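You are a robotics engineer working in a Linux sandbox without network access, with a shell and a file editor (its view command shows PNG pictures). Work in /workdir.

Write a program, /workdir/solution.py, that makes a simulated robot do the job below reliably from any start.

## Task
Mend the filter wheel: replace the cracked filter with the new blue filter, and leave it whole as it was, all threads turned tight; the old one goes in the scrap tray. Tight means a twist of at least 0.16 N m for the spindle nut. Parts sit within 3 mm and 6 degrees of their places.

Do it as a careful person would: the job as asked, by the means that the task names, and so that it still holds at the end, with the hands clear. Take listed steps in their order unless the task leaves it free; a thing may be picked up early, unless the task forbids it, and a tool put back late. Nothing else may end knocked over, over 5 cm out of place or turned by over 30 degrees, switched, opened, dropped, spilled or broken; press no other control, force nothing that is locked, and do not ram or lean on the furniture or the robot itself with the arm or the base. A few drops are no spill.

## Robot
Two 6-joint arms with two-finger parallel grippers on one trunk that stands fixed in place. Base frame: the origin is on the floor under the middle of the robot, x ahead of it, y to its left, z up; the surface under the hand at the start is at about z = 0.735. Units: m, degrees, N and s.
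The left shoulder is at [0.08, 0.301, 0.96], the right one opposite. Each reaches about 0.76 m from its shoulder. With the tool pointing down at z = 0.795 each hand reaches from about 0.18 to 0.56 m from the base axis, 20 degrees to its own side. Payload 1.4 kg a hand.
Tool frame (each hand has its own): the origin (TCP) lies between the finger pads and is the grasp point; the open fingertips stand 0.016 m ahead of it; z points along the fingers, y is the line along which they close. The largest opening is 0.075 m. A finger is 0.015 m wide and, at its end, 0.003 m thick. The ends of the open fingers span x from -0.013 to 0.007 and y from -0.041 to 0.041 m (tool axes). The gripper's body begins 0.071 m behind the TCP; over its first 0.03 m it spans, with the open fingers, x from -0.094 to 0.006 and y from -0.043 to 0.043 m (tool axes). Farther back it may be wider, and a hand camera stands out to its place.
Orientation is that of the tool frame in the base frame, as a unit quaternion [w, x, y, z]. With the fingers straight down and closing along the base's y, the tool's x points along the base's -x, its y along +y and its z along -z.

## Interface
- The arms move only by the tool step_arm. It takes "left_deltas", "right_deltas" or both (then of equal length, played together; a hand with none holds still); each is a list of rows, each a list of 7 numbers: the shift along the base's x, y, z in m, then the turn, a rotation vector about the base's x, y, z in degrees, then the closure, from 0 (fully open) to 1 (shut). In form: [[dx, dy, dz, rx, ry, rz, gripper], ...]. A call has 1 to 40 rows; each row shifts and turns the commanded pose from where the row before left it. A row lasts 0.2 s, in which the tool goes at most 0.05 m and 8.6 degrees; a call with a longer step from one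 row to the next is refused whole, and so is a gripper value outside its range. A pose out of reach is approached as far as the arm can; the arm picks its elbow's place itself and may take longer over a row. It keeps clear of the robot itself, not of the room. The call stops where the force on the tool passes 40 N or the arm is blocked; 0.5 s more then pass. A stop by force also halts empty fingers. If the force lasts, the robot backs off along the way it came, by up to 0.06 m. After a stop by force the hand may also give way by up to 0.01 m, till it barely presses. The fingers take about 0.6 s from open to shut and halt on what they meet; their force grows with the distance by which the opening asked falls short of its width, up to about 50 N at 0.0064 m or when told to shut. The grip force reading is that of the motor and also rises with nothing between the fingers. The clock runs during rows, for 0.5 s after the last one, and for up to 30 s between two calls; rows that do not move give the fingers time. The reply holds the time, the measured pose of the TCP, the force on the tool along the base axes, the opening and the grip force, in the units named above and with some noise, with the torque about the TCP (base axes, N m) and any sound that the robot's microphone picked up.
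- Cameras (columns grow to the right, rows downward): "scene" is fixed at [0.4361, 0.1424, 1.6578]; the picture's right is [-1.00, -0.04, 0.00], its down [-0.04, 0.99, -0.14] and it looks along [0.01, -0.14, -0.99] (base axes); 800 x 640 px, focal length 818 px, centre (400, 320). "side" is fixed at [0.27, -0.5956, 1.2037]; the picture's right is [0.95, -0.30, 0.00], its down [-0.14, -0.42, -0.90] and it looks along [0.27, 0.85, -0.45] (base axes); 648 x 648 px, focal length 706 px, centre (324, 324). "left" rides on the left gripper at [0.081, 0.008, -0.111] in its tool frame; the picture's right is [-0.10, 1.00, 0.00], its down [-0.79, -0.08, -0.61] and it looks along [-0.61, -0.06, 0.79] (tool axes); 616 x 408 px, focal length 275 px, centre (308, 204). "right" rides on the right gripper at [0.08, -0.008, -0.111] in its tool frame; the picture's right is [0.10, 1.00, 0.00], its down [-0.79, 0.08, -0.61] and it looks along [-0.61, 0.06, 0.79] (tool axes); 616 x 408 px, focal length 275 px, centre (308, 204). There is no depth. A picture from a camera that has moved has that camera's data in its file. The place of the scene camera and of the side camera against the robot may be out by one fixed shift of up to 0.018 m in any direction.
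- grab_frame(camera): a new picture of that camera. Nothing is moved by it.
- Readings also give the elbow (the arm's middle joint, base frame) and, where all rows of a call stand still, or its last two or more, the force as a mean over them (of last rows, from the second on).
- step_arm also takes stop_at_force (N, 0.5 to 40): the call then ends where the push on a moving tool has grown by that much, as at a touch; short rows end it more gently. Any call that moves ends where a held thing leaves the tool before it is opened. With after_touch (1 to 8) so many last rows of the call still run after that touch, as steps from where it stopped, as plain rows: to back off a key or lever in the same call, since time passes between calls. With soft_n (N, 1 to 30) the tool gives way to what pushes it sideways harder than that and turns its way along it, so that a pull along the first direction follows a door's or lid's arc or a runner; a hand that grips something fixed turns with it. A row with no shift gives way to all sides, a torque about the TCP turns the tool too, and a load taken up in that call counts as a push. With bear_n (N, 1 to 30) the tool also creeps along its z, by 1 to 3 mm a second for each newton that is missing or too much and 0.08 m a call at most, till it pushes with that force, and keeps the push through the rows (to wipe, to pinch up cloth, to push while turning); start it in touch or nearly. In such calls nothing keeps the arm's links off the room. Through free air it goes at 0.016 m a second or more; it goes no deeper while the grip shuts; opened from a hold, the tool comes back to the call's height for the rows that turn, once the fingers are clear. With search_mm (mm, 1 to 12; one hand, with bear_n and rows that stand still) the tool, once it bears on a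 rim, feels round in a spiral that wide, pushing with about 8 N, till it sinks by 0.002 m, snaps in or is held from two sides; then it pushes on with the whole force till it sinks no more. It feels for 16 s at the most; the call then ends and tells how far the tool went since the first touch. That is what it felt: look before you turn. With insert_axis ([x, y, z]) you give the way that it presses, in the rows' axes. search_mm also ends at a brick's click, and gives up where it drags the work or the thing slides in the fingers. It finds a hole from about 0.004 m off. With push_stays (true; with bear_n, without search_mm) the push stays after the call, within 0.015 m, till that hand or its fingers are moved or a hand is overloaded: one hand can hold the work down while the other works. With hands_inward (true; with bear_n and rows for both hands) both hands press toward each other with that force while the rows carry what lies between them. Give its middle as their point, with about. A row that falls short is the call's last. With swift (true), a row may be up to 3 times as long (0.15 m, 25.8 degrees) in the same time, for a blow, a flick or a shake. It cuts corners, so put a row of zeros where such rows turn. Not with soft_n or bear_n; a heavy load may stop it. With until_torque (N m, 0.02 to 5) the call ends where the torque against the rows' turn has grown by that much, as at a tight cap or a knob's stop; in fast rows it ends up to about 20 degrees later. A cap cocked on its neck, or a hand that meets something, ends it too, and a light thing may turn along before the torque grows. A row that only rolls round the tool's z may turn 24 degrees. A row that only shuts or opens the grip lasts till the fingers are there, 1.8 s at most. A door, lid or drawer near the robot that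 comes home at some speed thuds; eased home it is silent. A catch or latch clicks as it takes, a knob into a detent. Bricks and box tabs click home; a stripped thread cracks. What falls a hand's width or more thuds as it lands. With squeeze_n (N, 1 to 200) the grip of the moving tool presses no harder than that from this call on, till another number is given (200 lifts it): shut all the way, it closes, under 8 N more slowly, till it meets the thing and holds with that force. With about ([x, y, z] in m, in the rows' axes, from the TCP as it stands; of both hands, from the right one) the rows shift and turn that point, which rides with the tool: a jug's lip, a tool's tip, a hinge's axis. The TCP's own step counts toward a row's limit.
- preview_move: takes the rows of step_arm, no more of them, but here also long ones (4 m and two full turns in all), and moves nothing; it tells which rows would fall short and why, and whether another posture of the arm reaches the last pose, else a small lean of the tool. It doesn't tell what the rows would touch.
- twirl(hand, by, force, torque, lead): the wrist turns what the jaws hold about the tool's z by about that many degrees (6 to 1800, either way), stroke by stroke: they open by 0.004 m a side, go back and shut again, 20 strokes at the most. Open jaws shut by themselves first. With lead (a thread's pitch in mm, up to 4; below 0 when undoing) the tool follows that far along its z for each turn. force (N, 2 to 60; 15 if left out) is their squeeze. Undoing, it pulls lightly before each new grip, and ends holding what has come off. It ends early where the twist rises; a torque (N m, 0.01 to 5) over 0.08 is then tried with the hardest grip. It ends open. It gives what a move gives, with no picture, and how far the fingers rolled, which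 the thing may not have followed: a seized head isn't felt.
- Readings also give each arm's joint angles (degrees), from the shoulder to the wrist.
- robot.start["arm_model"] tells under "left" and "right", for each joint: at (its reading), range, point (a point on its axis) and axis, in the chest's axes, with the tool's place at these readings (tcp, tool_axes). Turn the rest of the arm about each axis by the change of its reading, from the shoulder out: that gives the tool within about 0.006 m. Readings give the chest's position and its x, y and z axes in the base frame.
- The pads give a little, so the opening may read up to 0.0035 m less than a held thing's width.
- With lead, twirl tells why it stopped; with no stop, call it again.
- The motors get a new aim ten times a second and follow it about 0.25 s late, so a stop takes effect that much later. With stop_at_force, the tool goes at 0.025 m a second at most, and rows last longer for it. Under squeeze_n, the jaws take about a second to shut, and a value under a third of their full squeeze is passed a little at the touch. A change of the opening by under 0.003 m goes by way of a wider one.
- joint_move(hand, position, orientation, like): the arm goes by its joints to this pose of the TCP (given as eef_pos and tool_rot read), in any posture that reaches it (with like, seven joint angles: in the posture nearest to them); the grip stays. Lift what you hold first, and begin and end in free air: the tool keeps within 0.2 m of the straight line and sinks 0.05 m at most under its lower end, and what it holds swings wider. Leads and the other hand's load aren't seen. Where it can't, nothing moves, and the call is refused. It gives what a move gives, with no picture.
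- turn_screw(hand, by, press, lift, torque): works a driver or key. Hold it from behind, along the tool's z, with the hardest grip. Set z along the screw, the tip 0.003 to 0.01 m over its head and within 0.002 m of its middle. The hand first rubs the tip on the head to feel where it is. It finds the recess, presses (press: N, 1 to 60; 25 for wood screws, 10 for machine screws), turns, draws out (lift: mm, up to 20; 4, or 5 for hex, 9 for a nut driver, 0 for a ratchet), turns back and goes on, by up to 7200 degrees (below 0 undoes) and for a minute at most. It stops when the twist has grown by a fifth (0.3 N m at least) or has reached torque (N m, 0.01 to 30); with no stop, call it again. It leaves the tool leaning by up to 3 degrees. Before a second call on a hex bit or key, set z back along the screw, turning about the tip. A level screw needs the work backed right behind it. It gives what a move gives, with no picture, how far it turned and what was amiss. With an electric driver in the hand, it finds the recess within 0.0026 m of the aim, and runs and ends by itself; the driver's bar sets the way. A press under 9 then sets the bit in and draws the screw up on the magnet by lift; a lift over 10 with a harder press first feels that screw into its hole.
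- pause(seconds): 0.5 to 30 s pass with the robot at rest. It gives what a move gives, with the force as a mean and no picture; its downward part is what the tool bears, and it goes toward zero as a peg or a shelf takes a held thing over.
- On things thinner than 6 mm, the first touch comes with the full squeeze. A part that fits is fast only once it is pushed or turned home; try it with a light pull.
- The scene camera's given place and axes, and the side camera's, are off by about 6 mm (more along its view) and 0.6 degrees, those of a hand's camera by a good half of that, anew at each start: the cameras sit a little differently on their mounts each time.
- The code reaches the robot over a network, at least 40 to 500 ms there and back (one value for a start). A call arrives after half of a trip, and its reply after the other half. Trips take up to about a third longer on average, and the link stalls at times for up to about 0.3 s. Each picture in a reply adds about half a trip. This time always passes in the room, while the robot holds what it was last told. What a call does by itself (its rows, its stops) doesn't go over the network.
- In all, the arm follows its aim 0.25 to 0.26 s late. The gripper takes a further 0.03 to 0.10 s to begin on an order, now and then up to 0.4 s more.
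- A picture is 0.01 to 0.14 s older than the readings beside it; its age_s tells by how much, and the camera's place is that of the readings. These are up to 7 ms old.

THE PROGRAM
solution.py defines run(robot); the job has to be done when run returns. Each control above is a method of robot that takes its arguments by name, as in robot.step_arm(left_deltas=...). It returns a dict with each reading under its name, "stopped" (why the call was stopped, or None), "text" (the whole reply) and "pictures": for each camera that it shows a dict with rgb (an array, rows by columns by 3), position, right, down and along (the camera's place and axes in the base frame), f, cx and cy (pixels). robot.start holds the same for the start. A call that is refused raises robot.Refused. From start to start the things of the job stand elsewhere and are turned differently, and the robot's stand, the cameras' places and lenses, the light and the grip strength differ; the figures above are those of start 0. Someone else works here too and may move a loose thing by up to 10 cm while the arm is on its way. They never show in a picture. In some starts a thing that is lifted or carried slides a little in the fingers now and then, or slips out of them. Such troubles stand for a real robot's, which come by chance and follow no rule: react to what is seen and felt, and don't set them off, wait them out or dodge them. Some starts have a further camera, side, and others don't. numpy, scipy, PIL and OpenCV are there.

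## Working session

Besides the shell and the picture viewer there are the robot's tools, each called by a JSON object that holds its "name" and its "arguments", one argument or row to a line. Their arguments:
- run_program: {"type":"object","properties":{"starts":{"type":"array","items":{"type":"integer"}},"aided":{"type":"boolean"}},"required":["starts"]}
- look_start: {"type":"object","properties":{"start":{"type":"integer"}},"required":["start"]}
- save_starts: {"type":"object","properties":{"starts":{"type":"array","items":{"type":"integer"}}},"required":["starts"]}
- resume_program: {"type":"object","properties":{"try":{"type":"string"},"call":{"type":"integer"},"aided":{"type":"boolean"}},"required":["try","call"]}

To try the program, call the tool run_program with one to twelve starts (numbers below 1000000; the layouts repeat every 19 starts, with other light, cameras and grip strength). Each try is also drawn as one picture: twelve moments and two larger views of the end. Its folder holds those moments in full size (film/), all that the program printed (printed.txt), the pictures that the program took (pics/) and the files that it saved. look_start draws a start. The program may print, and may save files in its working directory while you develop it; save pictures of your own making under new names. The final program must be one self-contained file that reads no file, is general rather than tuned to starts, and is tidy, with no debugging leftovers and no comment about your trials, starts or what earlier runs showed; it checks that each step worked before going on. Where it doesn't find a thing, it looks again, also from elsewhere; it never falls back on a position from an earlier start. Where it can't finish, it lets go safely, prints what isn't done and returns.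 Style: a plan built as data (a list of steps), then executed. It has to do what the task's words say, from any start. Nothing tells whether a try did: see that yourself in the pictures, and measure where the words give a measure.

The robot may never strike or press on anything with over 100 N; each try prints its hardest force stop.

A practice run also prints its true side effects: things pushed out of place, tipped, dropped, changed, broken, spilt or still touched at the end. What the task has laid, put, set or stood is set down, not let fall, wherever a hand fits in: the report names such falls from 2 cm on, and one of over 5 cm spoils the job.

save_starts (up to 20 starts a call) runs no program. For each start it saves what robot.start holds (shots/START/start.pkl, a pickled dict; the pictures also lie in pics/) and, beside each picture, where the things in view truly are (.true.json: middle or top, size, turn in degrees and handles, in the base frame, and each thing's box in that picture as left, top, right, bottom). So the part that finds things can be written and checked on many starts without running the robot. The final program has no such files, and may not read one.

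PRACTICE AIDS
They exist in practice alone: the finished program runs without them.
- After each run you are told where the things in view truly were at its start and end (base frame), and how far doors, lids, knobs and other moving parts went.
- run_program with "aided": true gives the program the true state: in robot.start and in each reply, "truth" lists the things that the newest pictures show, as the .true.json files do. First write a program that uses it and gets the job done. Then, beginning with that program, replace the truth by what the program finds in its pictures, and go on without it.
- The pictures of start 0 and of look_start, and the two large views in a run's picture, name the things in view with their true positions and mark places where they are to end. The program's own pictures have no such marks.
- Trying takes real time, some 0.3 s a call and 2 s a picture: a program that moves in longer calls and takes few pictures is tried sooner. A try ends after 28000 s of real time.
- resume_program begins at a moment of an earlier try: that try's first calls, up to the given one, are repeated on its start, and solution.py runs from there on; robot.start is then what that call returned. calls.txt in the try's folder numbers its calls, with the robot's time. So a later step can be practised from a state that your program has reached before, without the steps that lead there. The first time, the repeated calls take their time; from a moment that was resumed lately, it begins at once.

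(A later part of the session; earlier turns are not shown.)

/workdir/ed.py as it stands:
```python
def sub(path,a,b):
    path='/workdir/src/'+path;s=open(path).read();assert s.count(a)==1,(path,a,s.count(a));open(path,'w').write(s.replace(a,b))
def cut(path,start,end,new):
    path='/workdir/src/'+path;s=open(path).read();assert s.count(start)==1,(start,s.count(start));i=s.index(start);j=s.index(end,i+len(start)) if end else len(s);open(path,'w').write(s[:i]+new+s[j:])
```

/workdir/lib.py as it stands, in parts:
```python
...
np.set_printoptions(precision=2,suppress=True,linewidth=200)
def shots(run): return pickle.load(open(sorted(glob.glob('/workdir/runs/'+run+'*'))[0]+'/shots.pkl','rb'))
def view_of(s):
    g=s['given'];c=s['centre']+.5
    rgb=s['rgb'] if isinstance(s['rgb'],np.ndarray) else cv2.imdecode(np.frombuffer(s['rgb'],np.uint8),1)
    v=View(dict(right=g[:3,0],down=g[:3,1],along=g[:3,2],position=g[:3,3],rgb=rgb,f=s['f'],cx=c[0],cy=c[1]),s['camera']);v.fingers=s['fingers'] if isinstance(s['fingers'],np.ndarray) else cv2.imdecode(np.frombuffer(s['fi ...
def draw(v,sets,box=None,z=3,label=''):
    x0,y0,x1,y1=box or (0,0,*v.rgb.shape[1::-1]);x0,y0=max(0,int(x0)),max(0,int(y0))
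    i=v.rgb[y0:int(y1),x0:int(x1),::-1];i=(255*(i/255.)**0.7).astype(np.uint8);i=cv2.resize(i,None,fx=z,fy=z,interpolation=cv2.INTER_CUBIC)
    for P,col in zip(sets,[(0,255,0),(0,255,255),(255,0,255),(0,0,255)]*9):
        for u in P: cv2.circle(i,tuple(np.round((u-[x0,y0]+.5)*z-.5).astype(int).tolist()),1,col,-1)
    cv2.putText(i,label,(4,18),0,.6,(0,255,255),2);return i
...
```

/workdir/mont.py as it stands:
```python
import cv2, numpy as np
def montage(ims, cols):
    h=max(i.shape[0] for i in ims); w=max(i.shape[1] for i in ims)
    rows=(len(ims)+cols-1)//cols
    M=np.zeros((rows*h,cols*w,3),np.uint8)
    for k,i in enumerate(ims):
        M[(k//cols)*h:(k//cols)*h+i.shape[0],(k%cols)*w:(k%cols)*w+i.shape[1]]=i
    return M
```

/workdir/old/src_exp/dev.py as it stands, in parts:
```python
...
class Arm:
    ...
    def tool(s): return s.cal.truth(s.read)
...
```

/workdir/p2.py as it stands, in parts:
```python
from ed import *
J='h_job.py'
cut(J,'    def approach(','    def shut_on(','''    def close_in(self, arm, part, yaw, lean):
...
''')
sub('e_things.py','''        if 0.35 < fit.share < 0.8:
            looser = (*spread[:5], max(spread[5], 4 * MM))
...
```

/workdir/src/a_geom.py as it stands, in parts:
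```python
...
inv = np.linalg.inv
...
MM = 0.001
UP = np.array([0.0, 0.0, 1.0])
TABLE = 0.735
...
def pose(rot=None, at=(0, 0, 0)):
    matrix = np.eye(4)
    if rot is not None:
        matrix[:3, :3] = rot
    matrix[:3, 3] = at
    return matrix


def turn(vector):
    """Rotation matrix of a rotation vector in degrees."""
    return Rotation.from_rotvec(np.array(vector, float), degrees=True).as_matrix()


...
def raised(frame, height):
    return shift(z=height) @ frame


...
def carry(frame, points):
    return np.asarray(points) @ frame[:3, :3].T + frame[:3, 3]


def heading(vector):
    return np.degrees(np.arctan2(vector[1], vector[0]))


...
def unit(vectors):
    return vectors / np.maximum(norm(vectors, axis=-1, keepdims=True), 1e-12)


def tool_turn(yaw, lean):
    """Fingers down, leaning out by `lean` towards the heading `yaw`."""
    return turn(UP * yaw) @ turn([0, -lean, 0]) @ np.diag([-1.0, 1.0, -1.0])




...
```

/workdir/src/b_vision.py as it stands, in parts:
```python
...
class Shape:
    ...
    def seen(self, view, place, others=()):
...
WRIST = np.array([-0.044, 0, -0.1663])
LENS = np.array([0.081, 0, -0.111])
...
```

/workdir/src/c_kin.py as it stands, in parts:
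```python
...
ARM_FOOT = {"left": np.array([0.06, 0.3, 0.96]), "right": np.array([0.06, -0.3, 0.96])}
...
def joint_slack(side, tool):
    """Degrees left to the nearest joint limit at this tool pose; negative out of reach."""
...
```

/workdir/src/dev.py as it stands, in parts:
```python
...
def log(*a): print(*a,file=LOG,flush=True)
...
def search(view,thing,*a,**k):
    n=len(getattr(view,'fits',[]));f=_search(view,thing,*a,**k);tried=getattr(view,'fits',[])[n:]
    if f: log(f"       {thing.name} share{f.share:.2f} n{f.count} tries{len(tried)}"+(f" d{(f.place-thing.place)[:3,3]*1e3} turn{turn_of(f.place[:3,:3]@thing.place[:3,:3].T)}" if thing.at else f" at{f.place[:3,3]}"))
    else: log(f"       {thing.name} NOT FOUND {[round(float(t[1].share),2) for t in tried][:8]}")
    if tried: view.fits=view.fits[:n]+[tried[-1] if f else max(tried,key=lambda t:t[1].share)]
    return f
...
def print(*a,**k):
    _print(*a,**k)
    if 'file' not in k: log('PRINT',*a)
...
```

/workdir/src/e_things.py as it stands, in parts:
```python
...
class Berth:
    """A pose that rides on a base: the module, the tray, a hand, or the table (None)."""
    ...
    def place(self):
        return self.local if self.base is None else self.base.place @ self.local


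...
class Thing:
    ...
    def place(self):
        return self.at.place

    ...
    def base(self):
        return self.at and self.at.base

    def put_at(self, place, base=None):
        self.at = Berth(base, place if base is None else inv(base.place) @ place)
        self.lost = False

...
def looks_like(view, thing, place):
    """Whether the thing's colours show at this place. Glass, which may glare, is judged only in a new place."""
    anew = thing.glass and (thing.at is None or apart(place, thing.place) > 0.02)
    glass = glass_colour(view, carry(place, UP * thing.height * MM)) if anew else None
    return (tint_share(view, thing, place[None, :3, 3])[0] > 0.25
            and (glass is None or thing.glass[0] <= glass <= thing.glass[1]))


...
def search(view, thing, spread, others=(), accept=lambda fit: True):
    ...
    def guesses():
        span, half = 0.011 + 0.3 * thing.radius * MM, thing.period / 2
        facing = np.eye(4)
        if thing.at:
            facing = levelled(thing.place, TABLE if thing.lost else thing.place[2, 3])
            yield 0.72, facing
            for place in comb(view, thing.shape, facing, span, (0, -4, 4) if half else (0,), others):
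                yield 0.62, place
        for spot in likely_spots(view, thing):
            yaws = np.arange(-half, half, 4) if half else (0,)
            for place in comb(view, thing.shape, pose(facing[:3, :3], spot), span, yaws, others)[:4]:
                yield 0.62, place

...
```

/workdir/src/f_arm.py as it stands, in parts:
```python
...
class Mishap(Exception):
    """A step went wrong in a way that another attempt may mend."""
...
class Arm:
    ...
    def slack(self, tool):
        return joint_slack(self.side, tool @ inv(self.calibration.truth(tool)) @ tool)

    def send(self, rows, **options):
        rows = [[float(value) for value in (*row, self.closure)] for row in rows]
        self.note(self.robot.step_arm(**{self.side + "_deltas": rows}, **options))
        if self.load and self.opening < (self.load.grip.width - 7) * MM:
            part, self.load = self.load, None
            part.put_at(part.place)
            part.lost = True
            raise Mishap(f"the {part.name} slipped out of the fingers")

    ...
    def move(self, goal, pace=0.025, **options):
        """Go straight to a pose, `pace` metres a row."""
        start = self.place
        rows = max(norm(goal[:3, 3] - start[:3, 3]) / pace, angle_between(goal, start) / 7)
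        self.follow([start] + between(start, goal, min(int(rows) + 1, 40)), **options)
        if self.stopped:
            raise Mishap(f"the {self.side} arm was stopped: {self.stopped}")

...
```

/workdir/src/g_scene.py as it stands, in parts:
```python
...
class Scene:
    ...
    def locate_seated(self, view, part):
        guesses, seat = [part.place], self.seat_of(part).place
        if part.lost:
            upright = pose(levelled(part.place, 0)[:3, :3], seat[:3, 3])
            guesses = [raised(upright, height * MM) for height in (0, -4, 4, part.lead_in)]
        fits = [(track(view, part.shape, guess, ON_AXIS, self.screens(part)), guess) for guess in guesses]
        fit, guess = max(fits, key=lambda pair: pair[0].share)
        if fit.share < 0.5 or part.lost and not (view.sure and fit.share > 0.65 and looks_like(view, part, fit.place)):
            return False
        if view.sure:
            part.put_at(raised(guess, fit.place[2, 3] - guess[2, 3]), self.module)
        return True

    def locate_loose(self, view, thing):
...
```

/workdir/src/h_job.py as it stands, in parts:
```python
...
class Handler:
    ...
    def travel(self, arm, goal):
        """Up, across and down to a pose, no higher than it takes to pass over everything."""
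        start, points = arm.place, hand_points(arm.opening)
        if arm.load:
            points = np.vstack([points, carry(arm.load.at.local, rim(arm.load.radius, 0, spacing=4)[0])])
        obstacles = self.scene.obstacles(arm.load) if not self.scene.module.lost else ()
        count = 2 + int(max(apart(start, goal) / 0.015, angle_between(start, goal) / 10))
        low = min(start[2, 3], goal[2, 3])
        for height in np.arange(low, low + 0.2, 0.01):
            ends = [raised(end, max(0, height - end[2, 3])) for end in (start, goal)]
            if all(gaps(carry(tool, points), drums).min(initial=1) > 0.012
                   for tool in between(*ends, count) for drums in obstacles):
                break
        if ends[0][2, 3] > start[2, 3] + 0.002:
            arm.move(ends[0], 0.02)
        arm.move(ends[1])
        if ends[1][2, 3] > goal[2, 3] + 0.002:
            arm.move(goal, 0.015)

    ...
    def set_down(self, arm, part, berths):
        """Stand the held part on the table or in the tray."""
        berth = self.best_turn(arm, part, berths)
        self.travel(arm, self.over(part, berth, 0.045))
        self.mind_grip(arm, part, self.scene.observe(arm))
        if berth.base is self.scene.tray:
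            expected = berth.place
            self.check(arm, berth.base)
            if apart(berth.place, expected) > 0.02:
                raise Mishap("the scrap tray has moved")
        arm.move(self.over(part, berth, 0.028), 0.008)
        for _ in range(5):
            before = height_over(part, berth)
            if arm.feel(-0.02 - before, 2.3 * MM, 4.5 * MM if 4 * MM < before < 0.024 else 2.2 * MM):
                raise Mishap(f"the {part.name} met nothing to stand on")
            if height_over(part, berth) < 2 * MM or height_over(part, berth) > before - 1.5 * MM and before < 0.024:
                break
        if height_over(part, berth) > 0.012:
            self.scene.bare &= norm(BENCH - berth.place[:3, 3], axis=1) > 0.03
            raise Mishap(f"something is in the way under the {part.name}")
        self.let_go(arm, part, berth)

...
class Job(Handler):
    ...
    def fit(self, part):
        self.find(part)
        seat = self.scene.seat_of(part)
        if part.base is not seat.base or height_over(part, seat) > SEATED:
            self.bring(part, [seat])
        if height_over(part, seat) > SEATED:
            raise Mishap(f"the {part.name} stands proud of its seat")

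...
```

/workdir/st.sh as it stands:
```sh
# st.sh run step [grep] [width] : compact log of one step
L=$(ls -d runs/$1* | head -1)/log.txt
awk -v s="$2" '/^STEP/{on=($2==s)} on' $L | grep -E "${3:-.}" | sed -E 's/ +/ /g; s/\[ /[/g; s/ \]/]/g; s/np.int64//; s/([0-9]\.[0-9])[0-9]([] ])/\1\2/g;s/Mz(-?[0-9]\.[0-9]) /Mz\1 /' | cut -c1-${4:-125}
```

View /workdir/v/a.png

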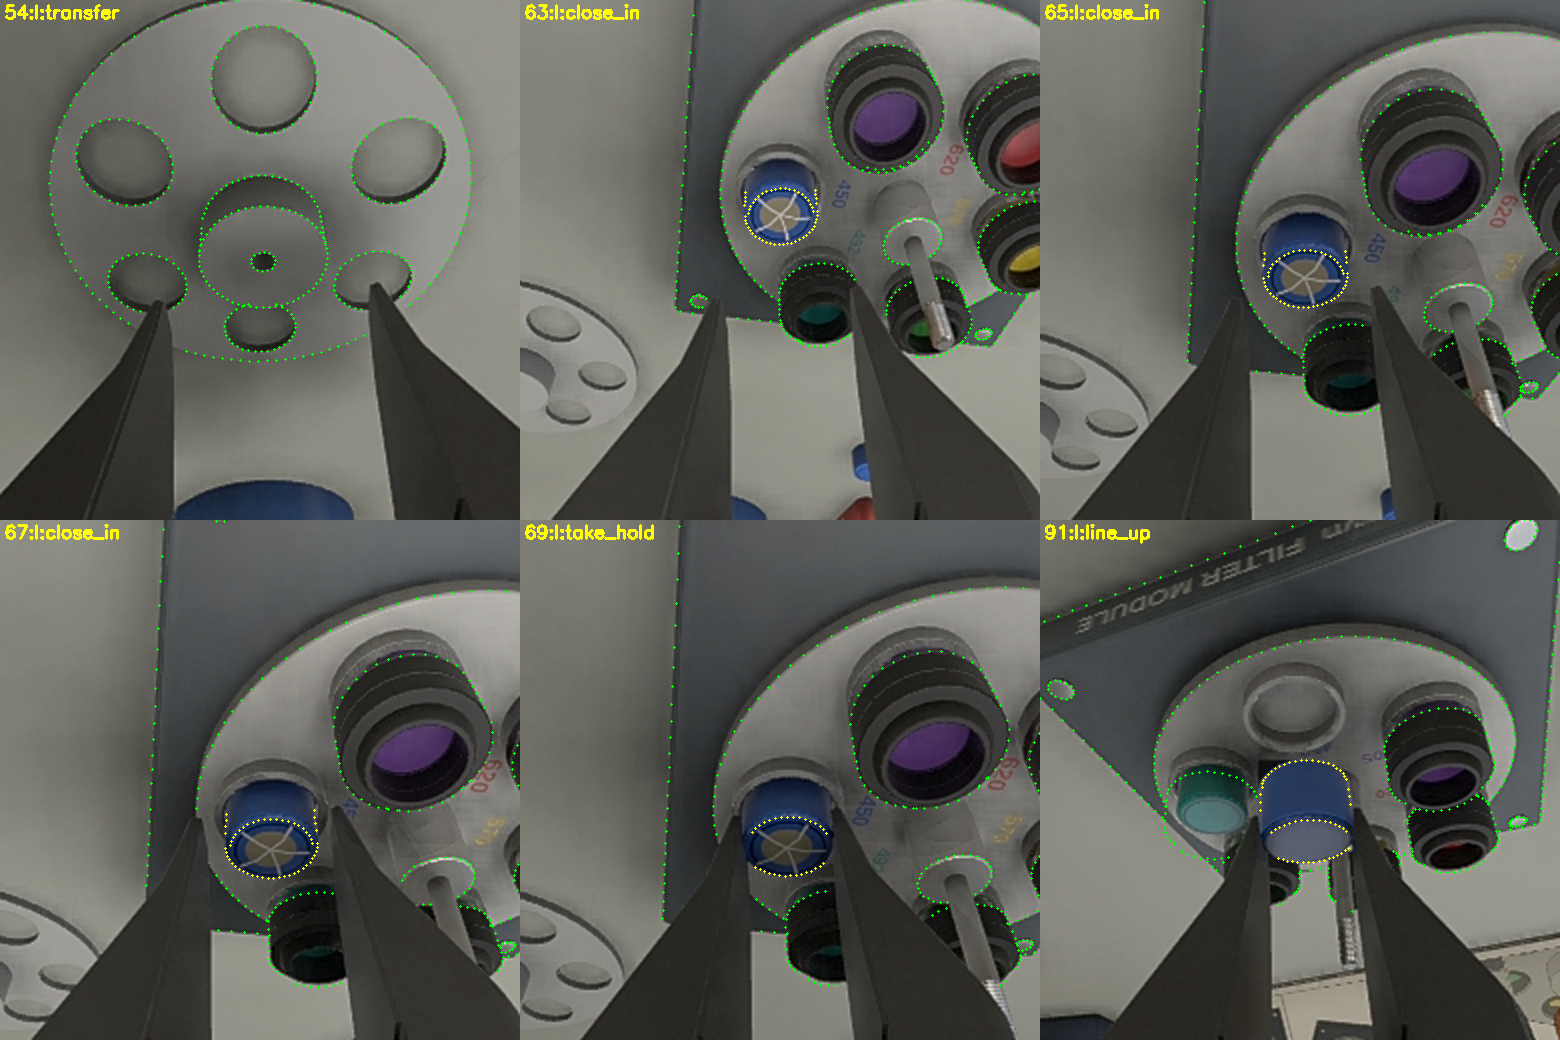

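```bash
cd /workdir && grep "^ 425 " runs/026_start18/log.txt | sed 's/.*Mz//' ; for d in runs/026_start* runs/025_start*; do grep -H " | " $d/log.txt | grep -v "until_torque\|torque\|held thing" | sed -E 's/ +/ /g; s/F\[[^]]*\]//; s#runs/##; s#/log.txt##' | cut -c1-175; done | head -40
```

```text
0.00 w23.8 | left hand out of reach, approached as far as the arm can: row 3 (row 3: the arm can't take that pose from this posture; short by 0.008 m and 0.0 degrees)
026_start17: 382 t518 l travel n6 cmd[ -0.5 0.13 100.04] got[-6.33 2.42 51.08] at[219.96 -51.05 100.5 ] y-20 l24  Mz0.02 w23.7 | left hand out of reach, approached as far as t
026_start18: 425 t619 l travel n4 cmd[-0.12 0.09 60. ] got[-0.66 0.26 39.57] at[ 77.61 -210.95 84.58] y-40 l25  Mz0.00 w23.8 | left hand out of reach, approached as far as the
026_start38: 476 t700 l travel n5 cmd[-0.33 0.15 79.99] got[-0.86 -0.52 70.43] at[ 93.14 -157.49 113.79] y-20 l26  Mz-0.03 w23.6 | left hand out of reach, approached as far as
026_start8: 393 t533 r set_down n13 cmd[ 1.99 13.68 -13.1 ] got[1.78 2.94 1.54] at[ 146.74 -200.93 77.58] y-5 l40  Mz0.05 w23.9 | right hand out of reach, approached as far as
025_start13: 436 t607 l travel n6 cmd[-0.29 0.29 99.99] got[ 0.02 -0.33 75.3 ] at[ -37.4 -388.75 121.26] y-30 l25  Mz-0.06 w23.7 | left hand out of reach, approached as far as
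```

```bash
cd /workdir && sh st.sh 026_start8 6 "." 140 | grep -B9 -A3 "^ 393"; echo;  sh st.sh 026_start11 6 "." 140 | grep -B12 "PRINT" | grep -v "feel\|near share" | cut -c1-125; echo; for s in 16 38; do sh st.sh 026_start$s 6 "." 140 | grep -B5 "PRINT" | cut -c1-120; done
```

```text
 fit take_hold share0.8 n53 d[-0.5 0.7 0.2] turn[0.4 -1.7 0.0]
 389 t527 r pick n5 cmd[-0.2 -0.2 19.3] got[-0.1 0.3 18.2] at[-125.5 -161.8 44.6] y10 l41 F[2.3 0.8 -4.2] Mz0.0 w24.0
 390 t530 r travel n12 cmd[273.2 -35.4 40.6] got[270.5 -42.0 31.4] at[144.9 -203.8 76.0] y10 l40 F[-7.9 -3.2 0.2] Mz-0.0 w24.0
 391 look#83 right set_down
 belief-truth blue filter [102.3 -42.4 52.0] tilt0/0.1
 fit mind_grip share0.8 n51 d[-0.0 -0.1 -0.0] turn[0.0 -0.1 0.]
 392 look#84 right set_down
 belief-truth blue filter [102.2 -42.5 52.0] tilt0/0.1
 scrap tray share0.6 n62 tries15 d[-7.2 10.6 0.6] turn[-0.1 -0.8 -89.9]
 393 t533 r set_down n13 cmd[1.9 13.6 -13.1] got[1.7 2.9 1.5] at[146.7 -200.9 77.5] y-5 l40 F[-2.8 -1.4 2.7] Mz0.0 w23.9 | right hand out of
 394 t534 r feel n1 cmd[-0.0 -0.0 -2.2] got[-4.4 -2.1 -11.6] at[142.3 -203.0 65.9] y-5 l39 F[3.1 1.4 -2.] Mz0.0 w23.9
 395 t535 r feel n1 cmd[-0.0 -0.0 -2.2] got[-0.0 0.1 -2.1] at[142.2 -202.9 63.8] y-5 l39 F[3.7 1.1 -0.9] Mz0.0 w23.9
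 396 t536 r feel n1 cmd[-0.0 -0.0 -2.2] got[1.1 0.5 0.1] at[143.4 -202.3 63.9] y-5 l39 F[-2.7 0.3 -0.3] Mz0.0 w24.0

 478 look#114 right close_in
 cracked filter share0.8 n68 tries1 d[-0.2 -0.2 -0.3] turn[0.7 -0.7 0.0]
 479 t751 r close_in n3 cmd[-0.5 0.9 -10.4] got[-0.3 1.4 -10.1] at[-179.0 -8.5 29.9] y70 l48 F[-1.7 -1.7 2.5] Mz0.0 w34.4
 480 look#115 right close_in
 cracked filter share0.6 n51 tries5 d[-0.1 -0.6 0.4] turn[0.4 -0.8 0.0]
 481 t754 r close_in n2 cmd[-0.3 -1.1 -6.9] got[-0.9 0.2 -7.0] at[-180.0 -8.2 22.9] y70 l48 F[1.1 -0.6 2.6] Mz0.0 w34.4
 482 look#116 right close_in
 cracked filter share0.7 n61 tries2 d[-0.2 0.4 0.1] turn[1.3 -1. -0.0]
 483 t756 r jaws n1 cmd[0. 0. 0.] got[0.8 0.0 -0.5] at[-179.2 -8.1 22.4] y70 l48 F[-0.8 -0.2 -0.8] Mz0.0 w23.5
 484 look#117 right take_hold
 fit take_hold share0.7 n39 d[-0.1 -0.5 0.1] turn[1.4 -0.4 0.0]
 485 t759 r pick n5 cmd[0.0 0.0 19.9] got[-0.2 0.0 18.5] at[-179.4 -8.1 40.9] y70 l48 F[0.5 1.5 -2.3] Mz0.0 w23.5
PRINT scrap cracked filter: the cracked filter cannot be put there as it is held
--
 546 t842 r jaws n1 cmd[0. 0. 0.] got[-0.2 0.1 -0.5] at[169.6 -98.2 26.8] y9 l53 F[0.4 0.6 -0.2] Mz0.0 w33.7
 547 t845 r let_go n6 cmd[0.0 0.0 35.] got[0.7 -0.2 32.5] at[170.4 -98.4 59.3] y9 l53 F[-0.5 0.1 -2.2] Mz0.0 w33.7
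 548 look#129 right transfer
 cracked filter NOT FOUND [0.54, 0.55, 0.53, 0.53, 0.55, 0.51, 0.23, 0.4]
 549 look#130 right transfer
 cracked filter NOT FOUND [0.47, 0.46, 0.46, 0.4, 0.44, 0.33, 0.28, 0.2]
PRINT scrap cracked filter: the cracked filter is not where it was

 near share0.8 n299 d[0.7 -1.2 0.3] turn[-0.0 -0.0 -0.1]
 fit locate_seated share0.4 n24 d[-0.2 -0.5 -0.1] turn[0.8 -0.2 -0.0]
 327 look#70 left close_in
 near share0.8 n296 d[0.0 -0.0 -0.0] turn[-0.0 0. -0.0]
 fit locate_seated share0.4 n24 d[-0.3 -0.6 -0.1] turn[0.6 -0.2 -0.0]
PRINT scrap cracked filter: the cracked filter is not where it was
 396 t582 r travel n10 cmd[77.8 -173.6 -135.0] got[75.3 -173.6 -127.7] at[-113.2 -208.2 85.8] y30 l10 F[0.9 1.5 0.5] Mz-
 397 look#87 right close_in
 cracked filter NOT FOUND [0.56, 0.59, 0.59, 0.59, 0.59, 0.58, 0.56, 0.5]
 398 look#88 right close_in
 cracked filter NOT FOUND [0.62, 0.57, 0.56, 0.53, 0.58, 0.56, 0.53, 0.5]
PRINT scrap cracked filter: the cracked filter is not where it was
--
 405 t600 r travel n18 cmd[102.3 408.4 -156.0] got[104.3 399.7 -163.4] at[-118.5 -207.5 82.2] y20 l10 F[-4.1 -5.1 0.2] M
 406 look#91 right close_in
 cracked filter NOT FOUND [0.63, 0.56, 0.57, 0.63, 0.6, 0.62, 0.24, 1.0]
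 407 look#92 right close_in
 cracked filter NOT FOUND [0.67, 0.6, 0.57, 0.56, 0.62, 0.6, 0.2, 1.0]
PRINT scrap cracked filter: the cracked filter is not where it was
--
 414 t618 r travel n18 cmd[102.4 408.7 -156.8] got[106.4 401.3 -165.0] at[-116.8 -206.5 81.2] y40 l10 F[-5.1 -4.3 0.4] M
 415 look#95 right close_in
 cracked filter NOT FOUND [0.6, 0.6, 0.58, 0.59, 0.6, 0.59, 0.59, 0.5]
 416 look#96 right close_in
 cracked filter NOT FOUND [0.57, 0.58, 0.57, 0.57, 0.58, 0.58, 0.57, 0.5]
PRINT scrap cracked filter: the cracked filter is not where it was
```

```bash
cd /workdir && cat > fails.py <<'EOF'
from lib import *
import re
# the last picture before each PRINT of a run set
ims=[]
for run in sorted(glob.glob('runs/'+sys.argv[1]+'*')):
    S=None;last=None;seen=set()
    for line in open(run+'/log.txt'):
        m=re.search(r'look#(\d+)',line)
        if m: last=int(m.group(1));info=''
        elif line.startswith('       ') and 'belief' not in line and 'choose' not in line: info=line
        if line.startswith('PRINT') and re.search(sys.argv[2],line) and line not in seen:
            seen.add(line);S=S or pickle.load(open(run+'/shots.pkl','rb'));s=S[last];v=view_of(s)
            print(run[5:],last,re.sub(' +',' ',line.strip()[6:]+' :'+info.rstrip())[:170])
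            ims.append(draw(v,s['marks'][-1:],(218,50,398,230),2.2,f"{run[5:]} {last}"))
cv2.imwrite('v/a.png',montage(ims,4))
EOF
python3 fails.py 026 "not where|has moved"
```

```text
026_start11 130 scrap cracked filter: the cracked filter is not where it was : cracked filter NOT FOUND [0.47, 0.46, 0.46, 0.4, 0.44, 0.33, 0.28, 0.2]
026_start12 86 set aside baffle ring: the baffle ring is not where it was : fit locate_seated share0.42 n24 d[-0.23 -0.03 -0.09] turn[-0.35 0.26 -0.01]
026_start15 104 fit belt pulley: the belt pulley has moved : belt pulley share0.98 n45 tries3 d[-65.67 16. -1.62] turn[-0.02 0.08 0. ]
026_start16 70 scrap cracked filter: the cracked filter is not where it was : fit locate_seated share0.47 n24 d[-0.34 -0.6 -0.1 ] turn[ 0.61 -0.25 -0.02]
026_start38 64 set aside baffle ring: the baffle ring is not where it was : fit locate_seated share0.45 n25 d[ 0.38 -0.06 -0.04] turn[ 0.21 -0.17 0. ]
026_start38 88 scrap cracked filter: the cracked filter is not where it was : cracked filter NOT FOUND [0.62, 0.57, 0.56, 0.53, 0.58, 0.56, 0.53, 0.53]
026_start4 186 fit spindle nut: the spindle nut is not where it was : spindle nut NOT FOUND [0.33, 0.36, 0.37, 0.42, 0.36, 0.36, 0.41, 0.42]
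026_start6 124 fit baffle ring: the baffle ring has moved : baffle ring share0.83 n57 tries3 d[-40.65 49.07 0.13] turn[0.04 0.3 0.01]
```

View /workdir/v/a.png

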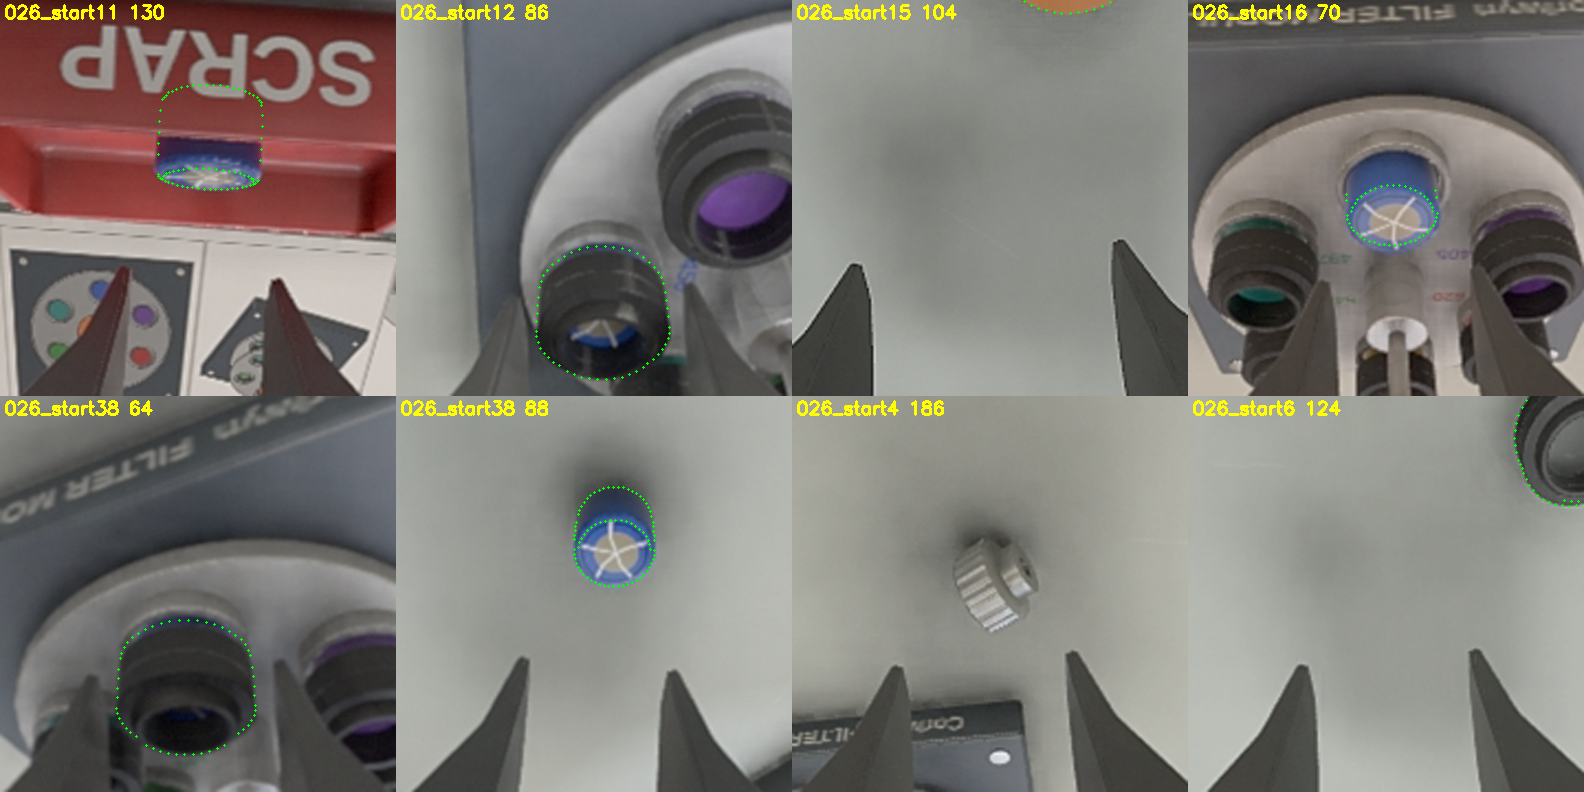

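```bash
cd /workdir && cat > e.py <<'EOF'
from ed import *
G,H,E,F='g_scene.py','h_job.py','e_things.py','f_arm.py'
sub(F,'''    def send(self, rows, **options):''','''    def within_reach(self, tool):
        """This pose, leaning further out if the arm needs that to get there."""
        across = np.cross(unit((tool[:3, 3] - ARM_FOOT[self.side]) * (1, 1, 0)), UP)
        options = (pose(turn(across * more) @ tool[:3, :3], tool[:3, 3]) for more in range(0, 45, 3))
        return next((option for option in options if self.slack(option) > 4), tool)

    def send(self, rows, **options):''')
sub(H,'''            ends = [raised(end, max(0, height - end[2, 3])) for end in (start, goal)]
''','''            ends = [arm.within_reach(raised(end, height - end[2, 3])) if height > end[2, 3] + 0.002 else end
                    for end in (start, goal)]
''')
sub(H,'''        if ends[0][2, 3] > start[2, 3] + 0.002:
            arm.move(ends[0], 0.02)
        arm.move(ends[1])
        if ends[1][2, 3] > goal[2, 3] + 0.002:
''','''        if ends[0] is not start:
            arm.move(ends[0], 0.02)
            if arm.place[2, 3] < height - 0.008:
                raise Mishap(f"the {arm.side} hand does not get high enough to pass")
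        arm.move(ends[1])
        if ends[1] is not goal:
''')
sub(H,'''                raise Mishap("the scrap tray has moved")
''','''                raise Mishap("the scrap tray has moved")
            berth = Berth(berth.base, inv(berth.base.place) @ pose(expected[:3, :3], berth.place[:3, 3]))
''')
sub(G,'''        if fit.share < 0.5 or part.lost and not (view.sure and fit.share > 0.65 and looks_like(view, part, fit.place)):
            return False
        if view.sure:
            part.put_at(raised(guess, fit.place[2, 3] - guess[2, 3]), self.module)
        return True
''','''        clear = fit.share > (0.65 if part.lost else 0.5)
        likely = fit.share > 0.3 and looks_like(view, part, fit.place)
        shows = clear and likely and view.sure if part.lost else clear or likely
        if shows and clear and view.sure:
            part.put_at(raised(guess, fit.place[2, 3] - guess[2, 3]), self.module)
        return shows
''')
sub(E,'''                yield 0.62, place
        for spot''','''                yield 0.5 if thing.grip and not thing.lost else 0.62, place
        for spot''')
EOF
python3 e.py; cat > t5.py <<'EOF'
from lib import *
PAD=np.array([.5,0,9])*MM
for spot in (.3,.3),(.36,.36),(.42,.36),(.48,.3),(.38,-.02),(.35,.12):
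    print(spot,'radial',round(heading(np.array(spot)-ARM_FOOT['left'][:2])))
    for lean in -40,-30,50:
        row=[]
        for y in range(-110,111,10):
            r=tool_turn(y,lean);t=pose(r,np.r_[spot,TABLE+.0125]-r@PAD)
            s=min(joint_slack('left',t),joint_slack('left',raised(t,.055)))
            row.append('   b' if carry(t,[WRIST,LENS])[:,0].min()<.185 else f"{s:4.0f}" if s>0 else '   .')
        print(f"{lean:4d}",''.join(row))
print('    ',''.join(f"{y:4d}" for y in range(-110,111,10)))
import pickle
m=pickle.load(open(glob.glob('shots/*/start.pkl')[0],'rb'))['arm_model']['left']
print([(j['range']) for j in (m['joints'] if 'joints' in m else m) if isinstance(j,dict)])
EOF
python3 t5.py
```

```text
(0.3, 0.3) radial 0
 -40   34  42  43  35  29  24  19  16  13  10   9   9   9  10  13  16  19  24  29  35  43  42  34
 -30   31  38  44  42  37  32  28  25  23  21  20  19  20  21  23  25  28  32  37  42  44  38  31
  50    .   .   .   5  19  22  14   7   b   b   b   b   b   b   b   7  14  22  19   5   .   .   .
(0.36, 0.36) radial 11
 -40   25  37  48  40  31  23  16   9   4   .   .   .   .   .   .   .   3   8  14  21  28  37  47
 -30   20  31  42  44  37  31  25  20  16  12   9   8   7   8   9  11  15  19  24  29  36  43  45
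  50    .   .   .   .  11  26  36  28  21  16  12  10   9   9  11  15  20  26  34  30  15   1   .
(0.42, 0.36) radial 9
 -40   20  33  40  32  21  12   2   .   .   .   .   .   .   .   .   .   .   .   3  13  23  33  40
 -30   17  29  40  37  29  21  14   7   1   .   .   .   .   .   .   .   2   8  15  22  30  37  39
  50    .   .   .   4  18  34  48  40  33  29  25  23  23  23  25  29  34  40  48  32  17   3   .
(0.48, 0.3) radial 0
 -40   29  32  25  12   .   .   .   .   .   .   .   .   .   .   .   .   .   .   .  12  25  32  29
 -30   25  33  28  20  10   .   .   .   .   .   .   .   .   .   .   .   .   .  10  20  28  33  25
  50    .   .   7  21  37  44  48  47  42  39  37  36  37  39  42  47  48  44  37  21   7   .   .
(0.38, -0.02) radial -45
 -40    .   .   .   .   .   .   .   .   .   .   .   .   .   .   .  10  22  30  20   6   .   .   .
 -30    .   .   .   .   .   .   .   .   .   .   .   .   .   .   5  18  24  29  18   5   .   .   .
  50   37  42  46  49  49  46  44  44  46  49  49  46  42  37  30  15   1   .   .   .   .   .   .
(0.35, 0.12) radial -32
 -40   24  15   7   .   .   .   .   .   .   .   .   .   .   2  10  18  27  37  44  33  19   5   .
 -30   31  24  18  12   7   3   0   .   .   .   1   4   9  14  20  27  34  41  39  28  16   3   .
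  50   19  34  41  33  27  23  19  17  17  18  20  24  29  36  44  28  13   0   .   .   .   .   .
     -110-100 -90 -80 -70 -60 -50 -40 -30 -20 -10   0  10  20  30  40  50  60  70  80  90 100 110
[]
```

```bash
cd /workdir; ls; wc -l src/*; cat build.sh
```

```text
__pycache__
ba.py
build.sh
e.py
ed.py
f1.py
f2.py
f3.py
f4.py
f5.py
f6.py
f7.py
fails.py
fing.pkl
fing.py
fit1.py
fit2.py
gcol.py
handfit.py
kin.py
lg.sh
lib.py
mg.py
mont.py
nb.py
off.py
old
ortho.py
p1.py
p2.py
pics
runs
shots
show.py
slides.py
solution.py
src
st.sh
start0
t.py
t2.py
t3.py
t4.py
t5.py
tab.py
trk.py
v
x_break.py
x_drag.py
z.py
   99 src/a_geom.py
  329 src/b_vision.py
   87 src/c_kin.py
   60 src/d_shapes.py
  115 src/dev.py
  153 src/e_things.py
   13 src/exp.py
  149 src/f_arm.py
  170 src/g_scene.py
  524 src/h_job.py
 1699 total
# sh build.sh final | sh build.sh [RESUME python expr] [UNTIL] [extra file]
cat src/[a-z]_*.py > solution.py
if [ "$1" != final ]; then cat src/dev.py >> solution.py; echo "RESUME=${1:-None};UNTIL=${2:-None}" >> solution.py; [ -n "$3" ] && cat $3 >> solution.py; fi
python3 -m py_compile solution.py
```

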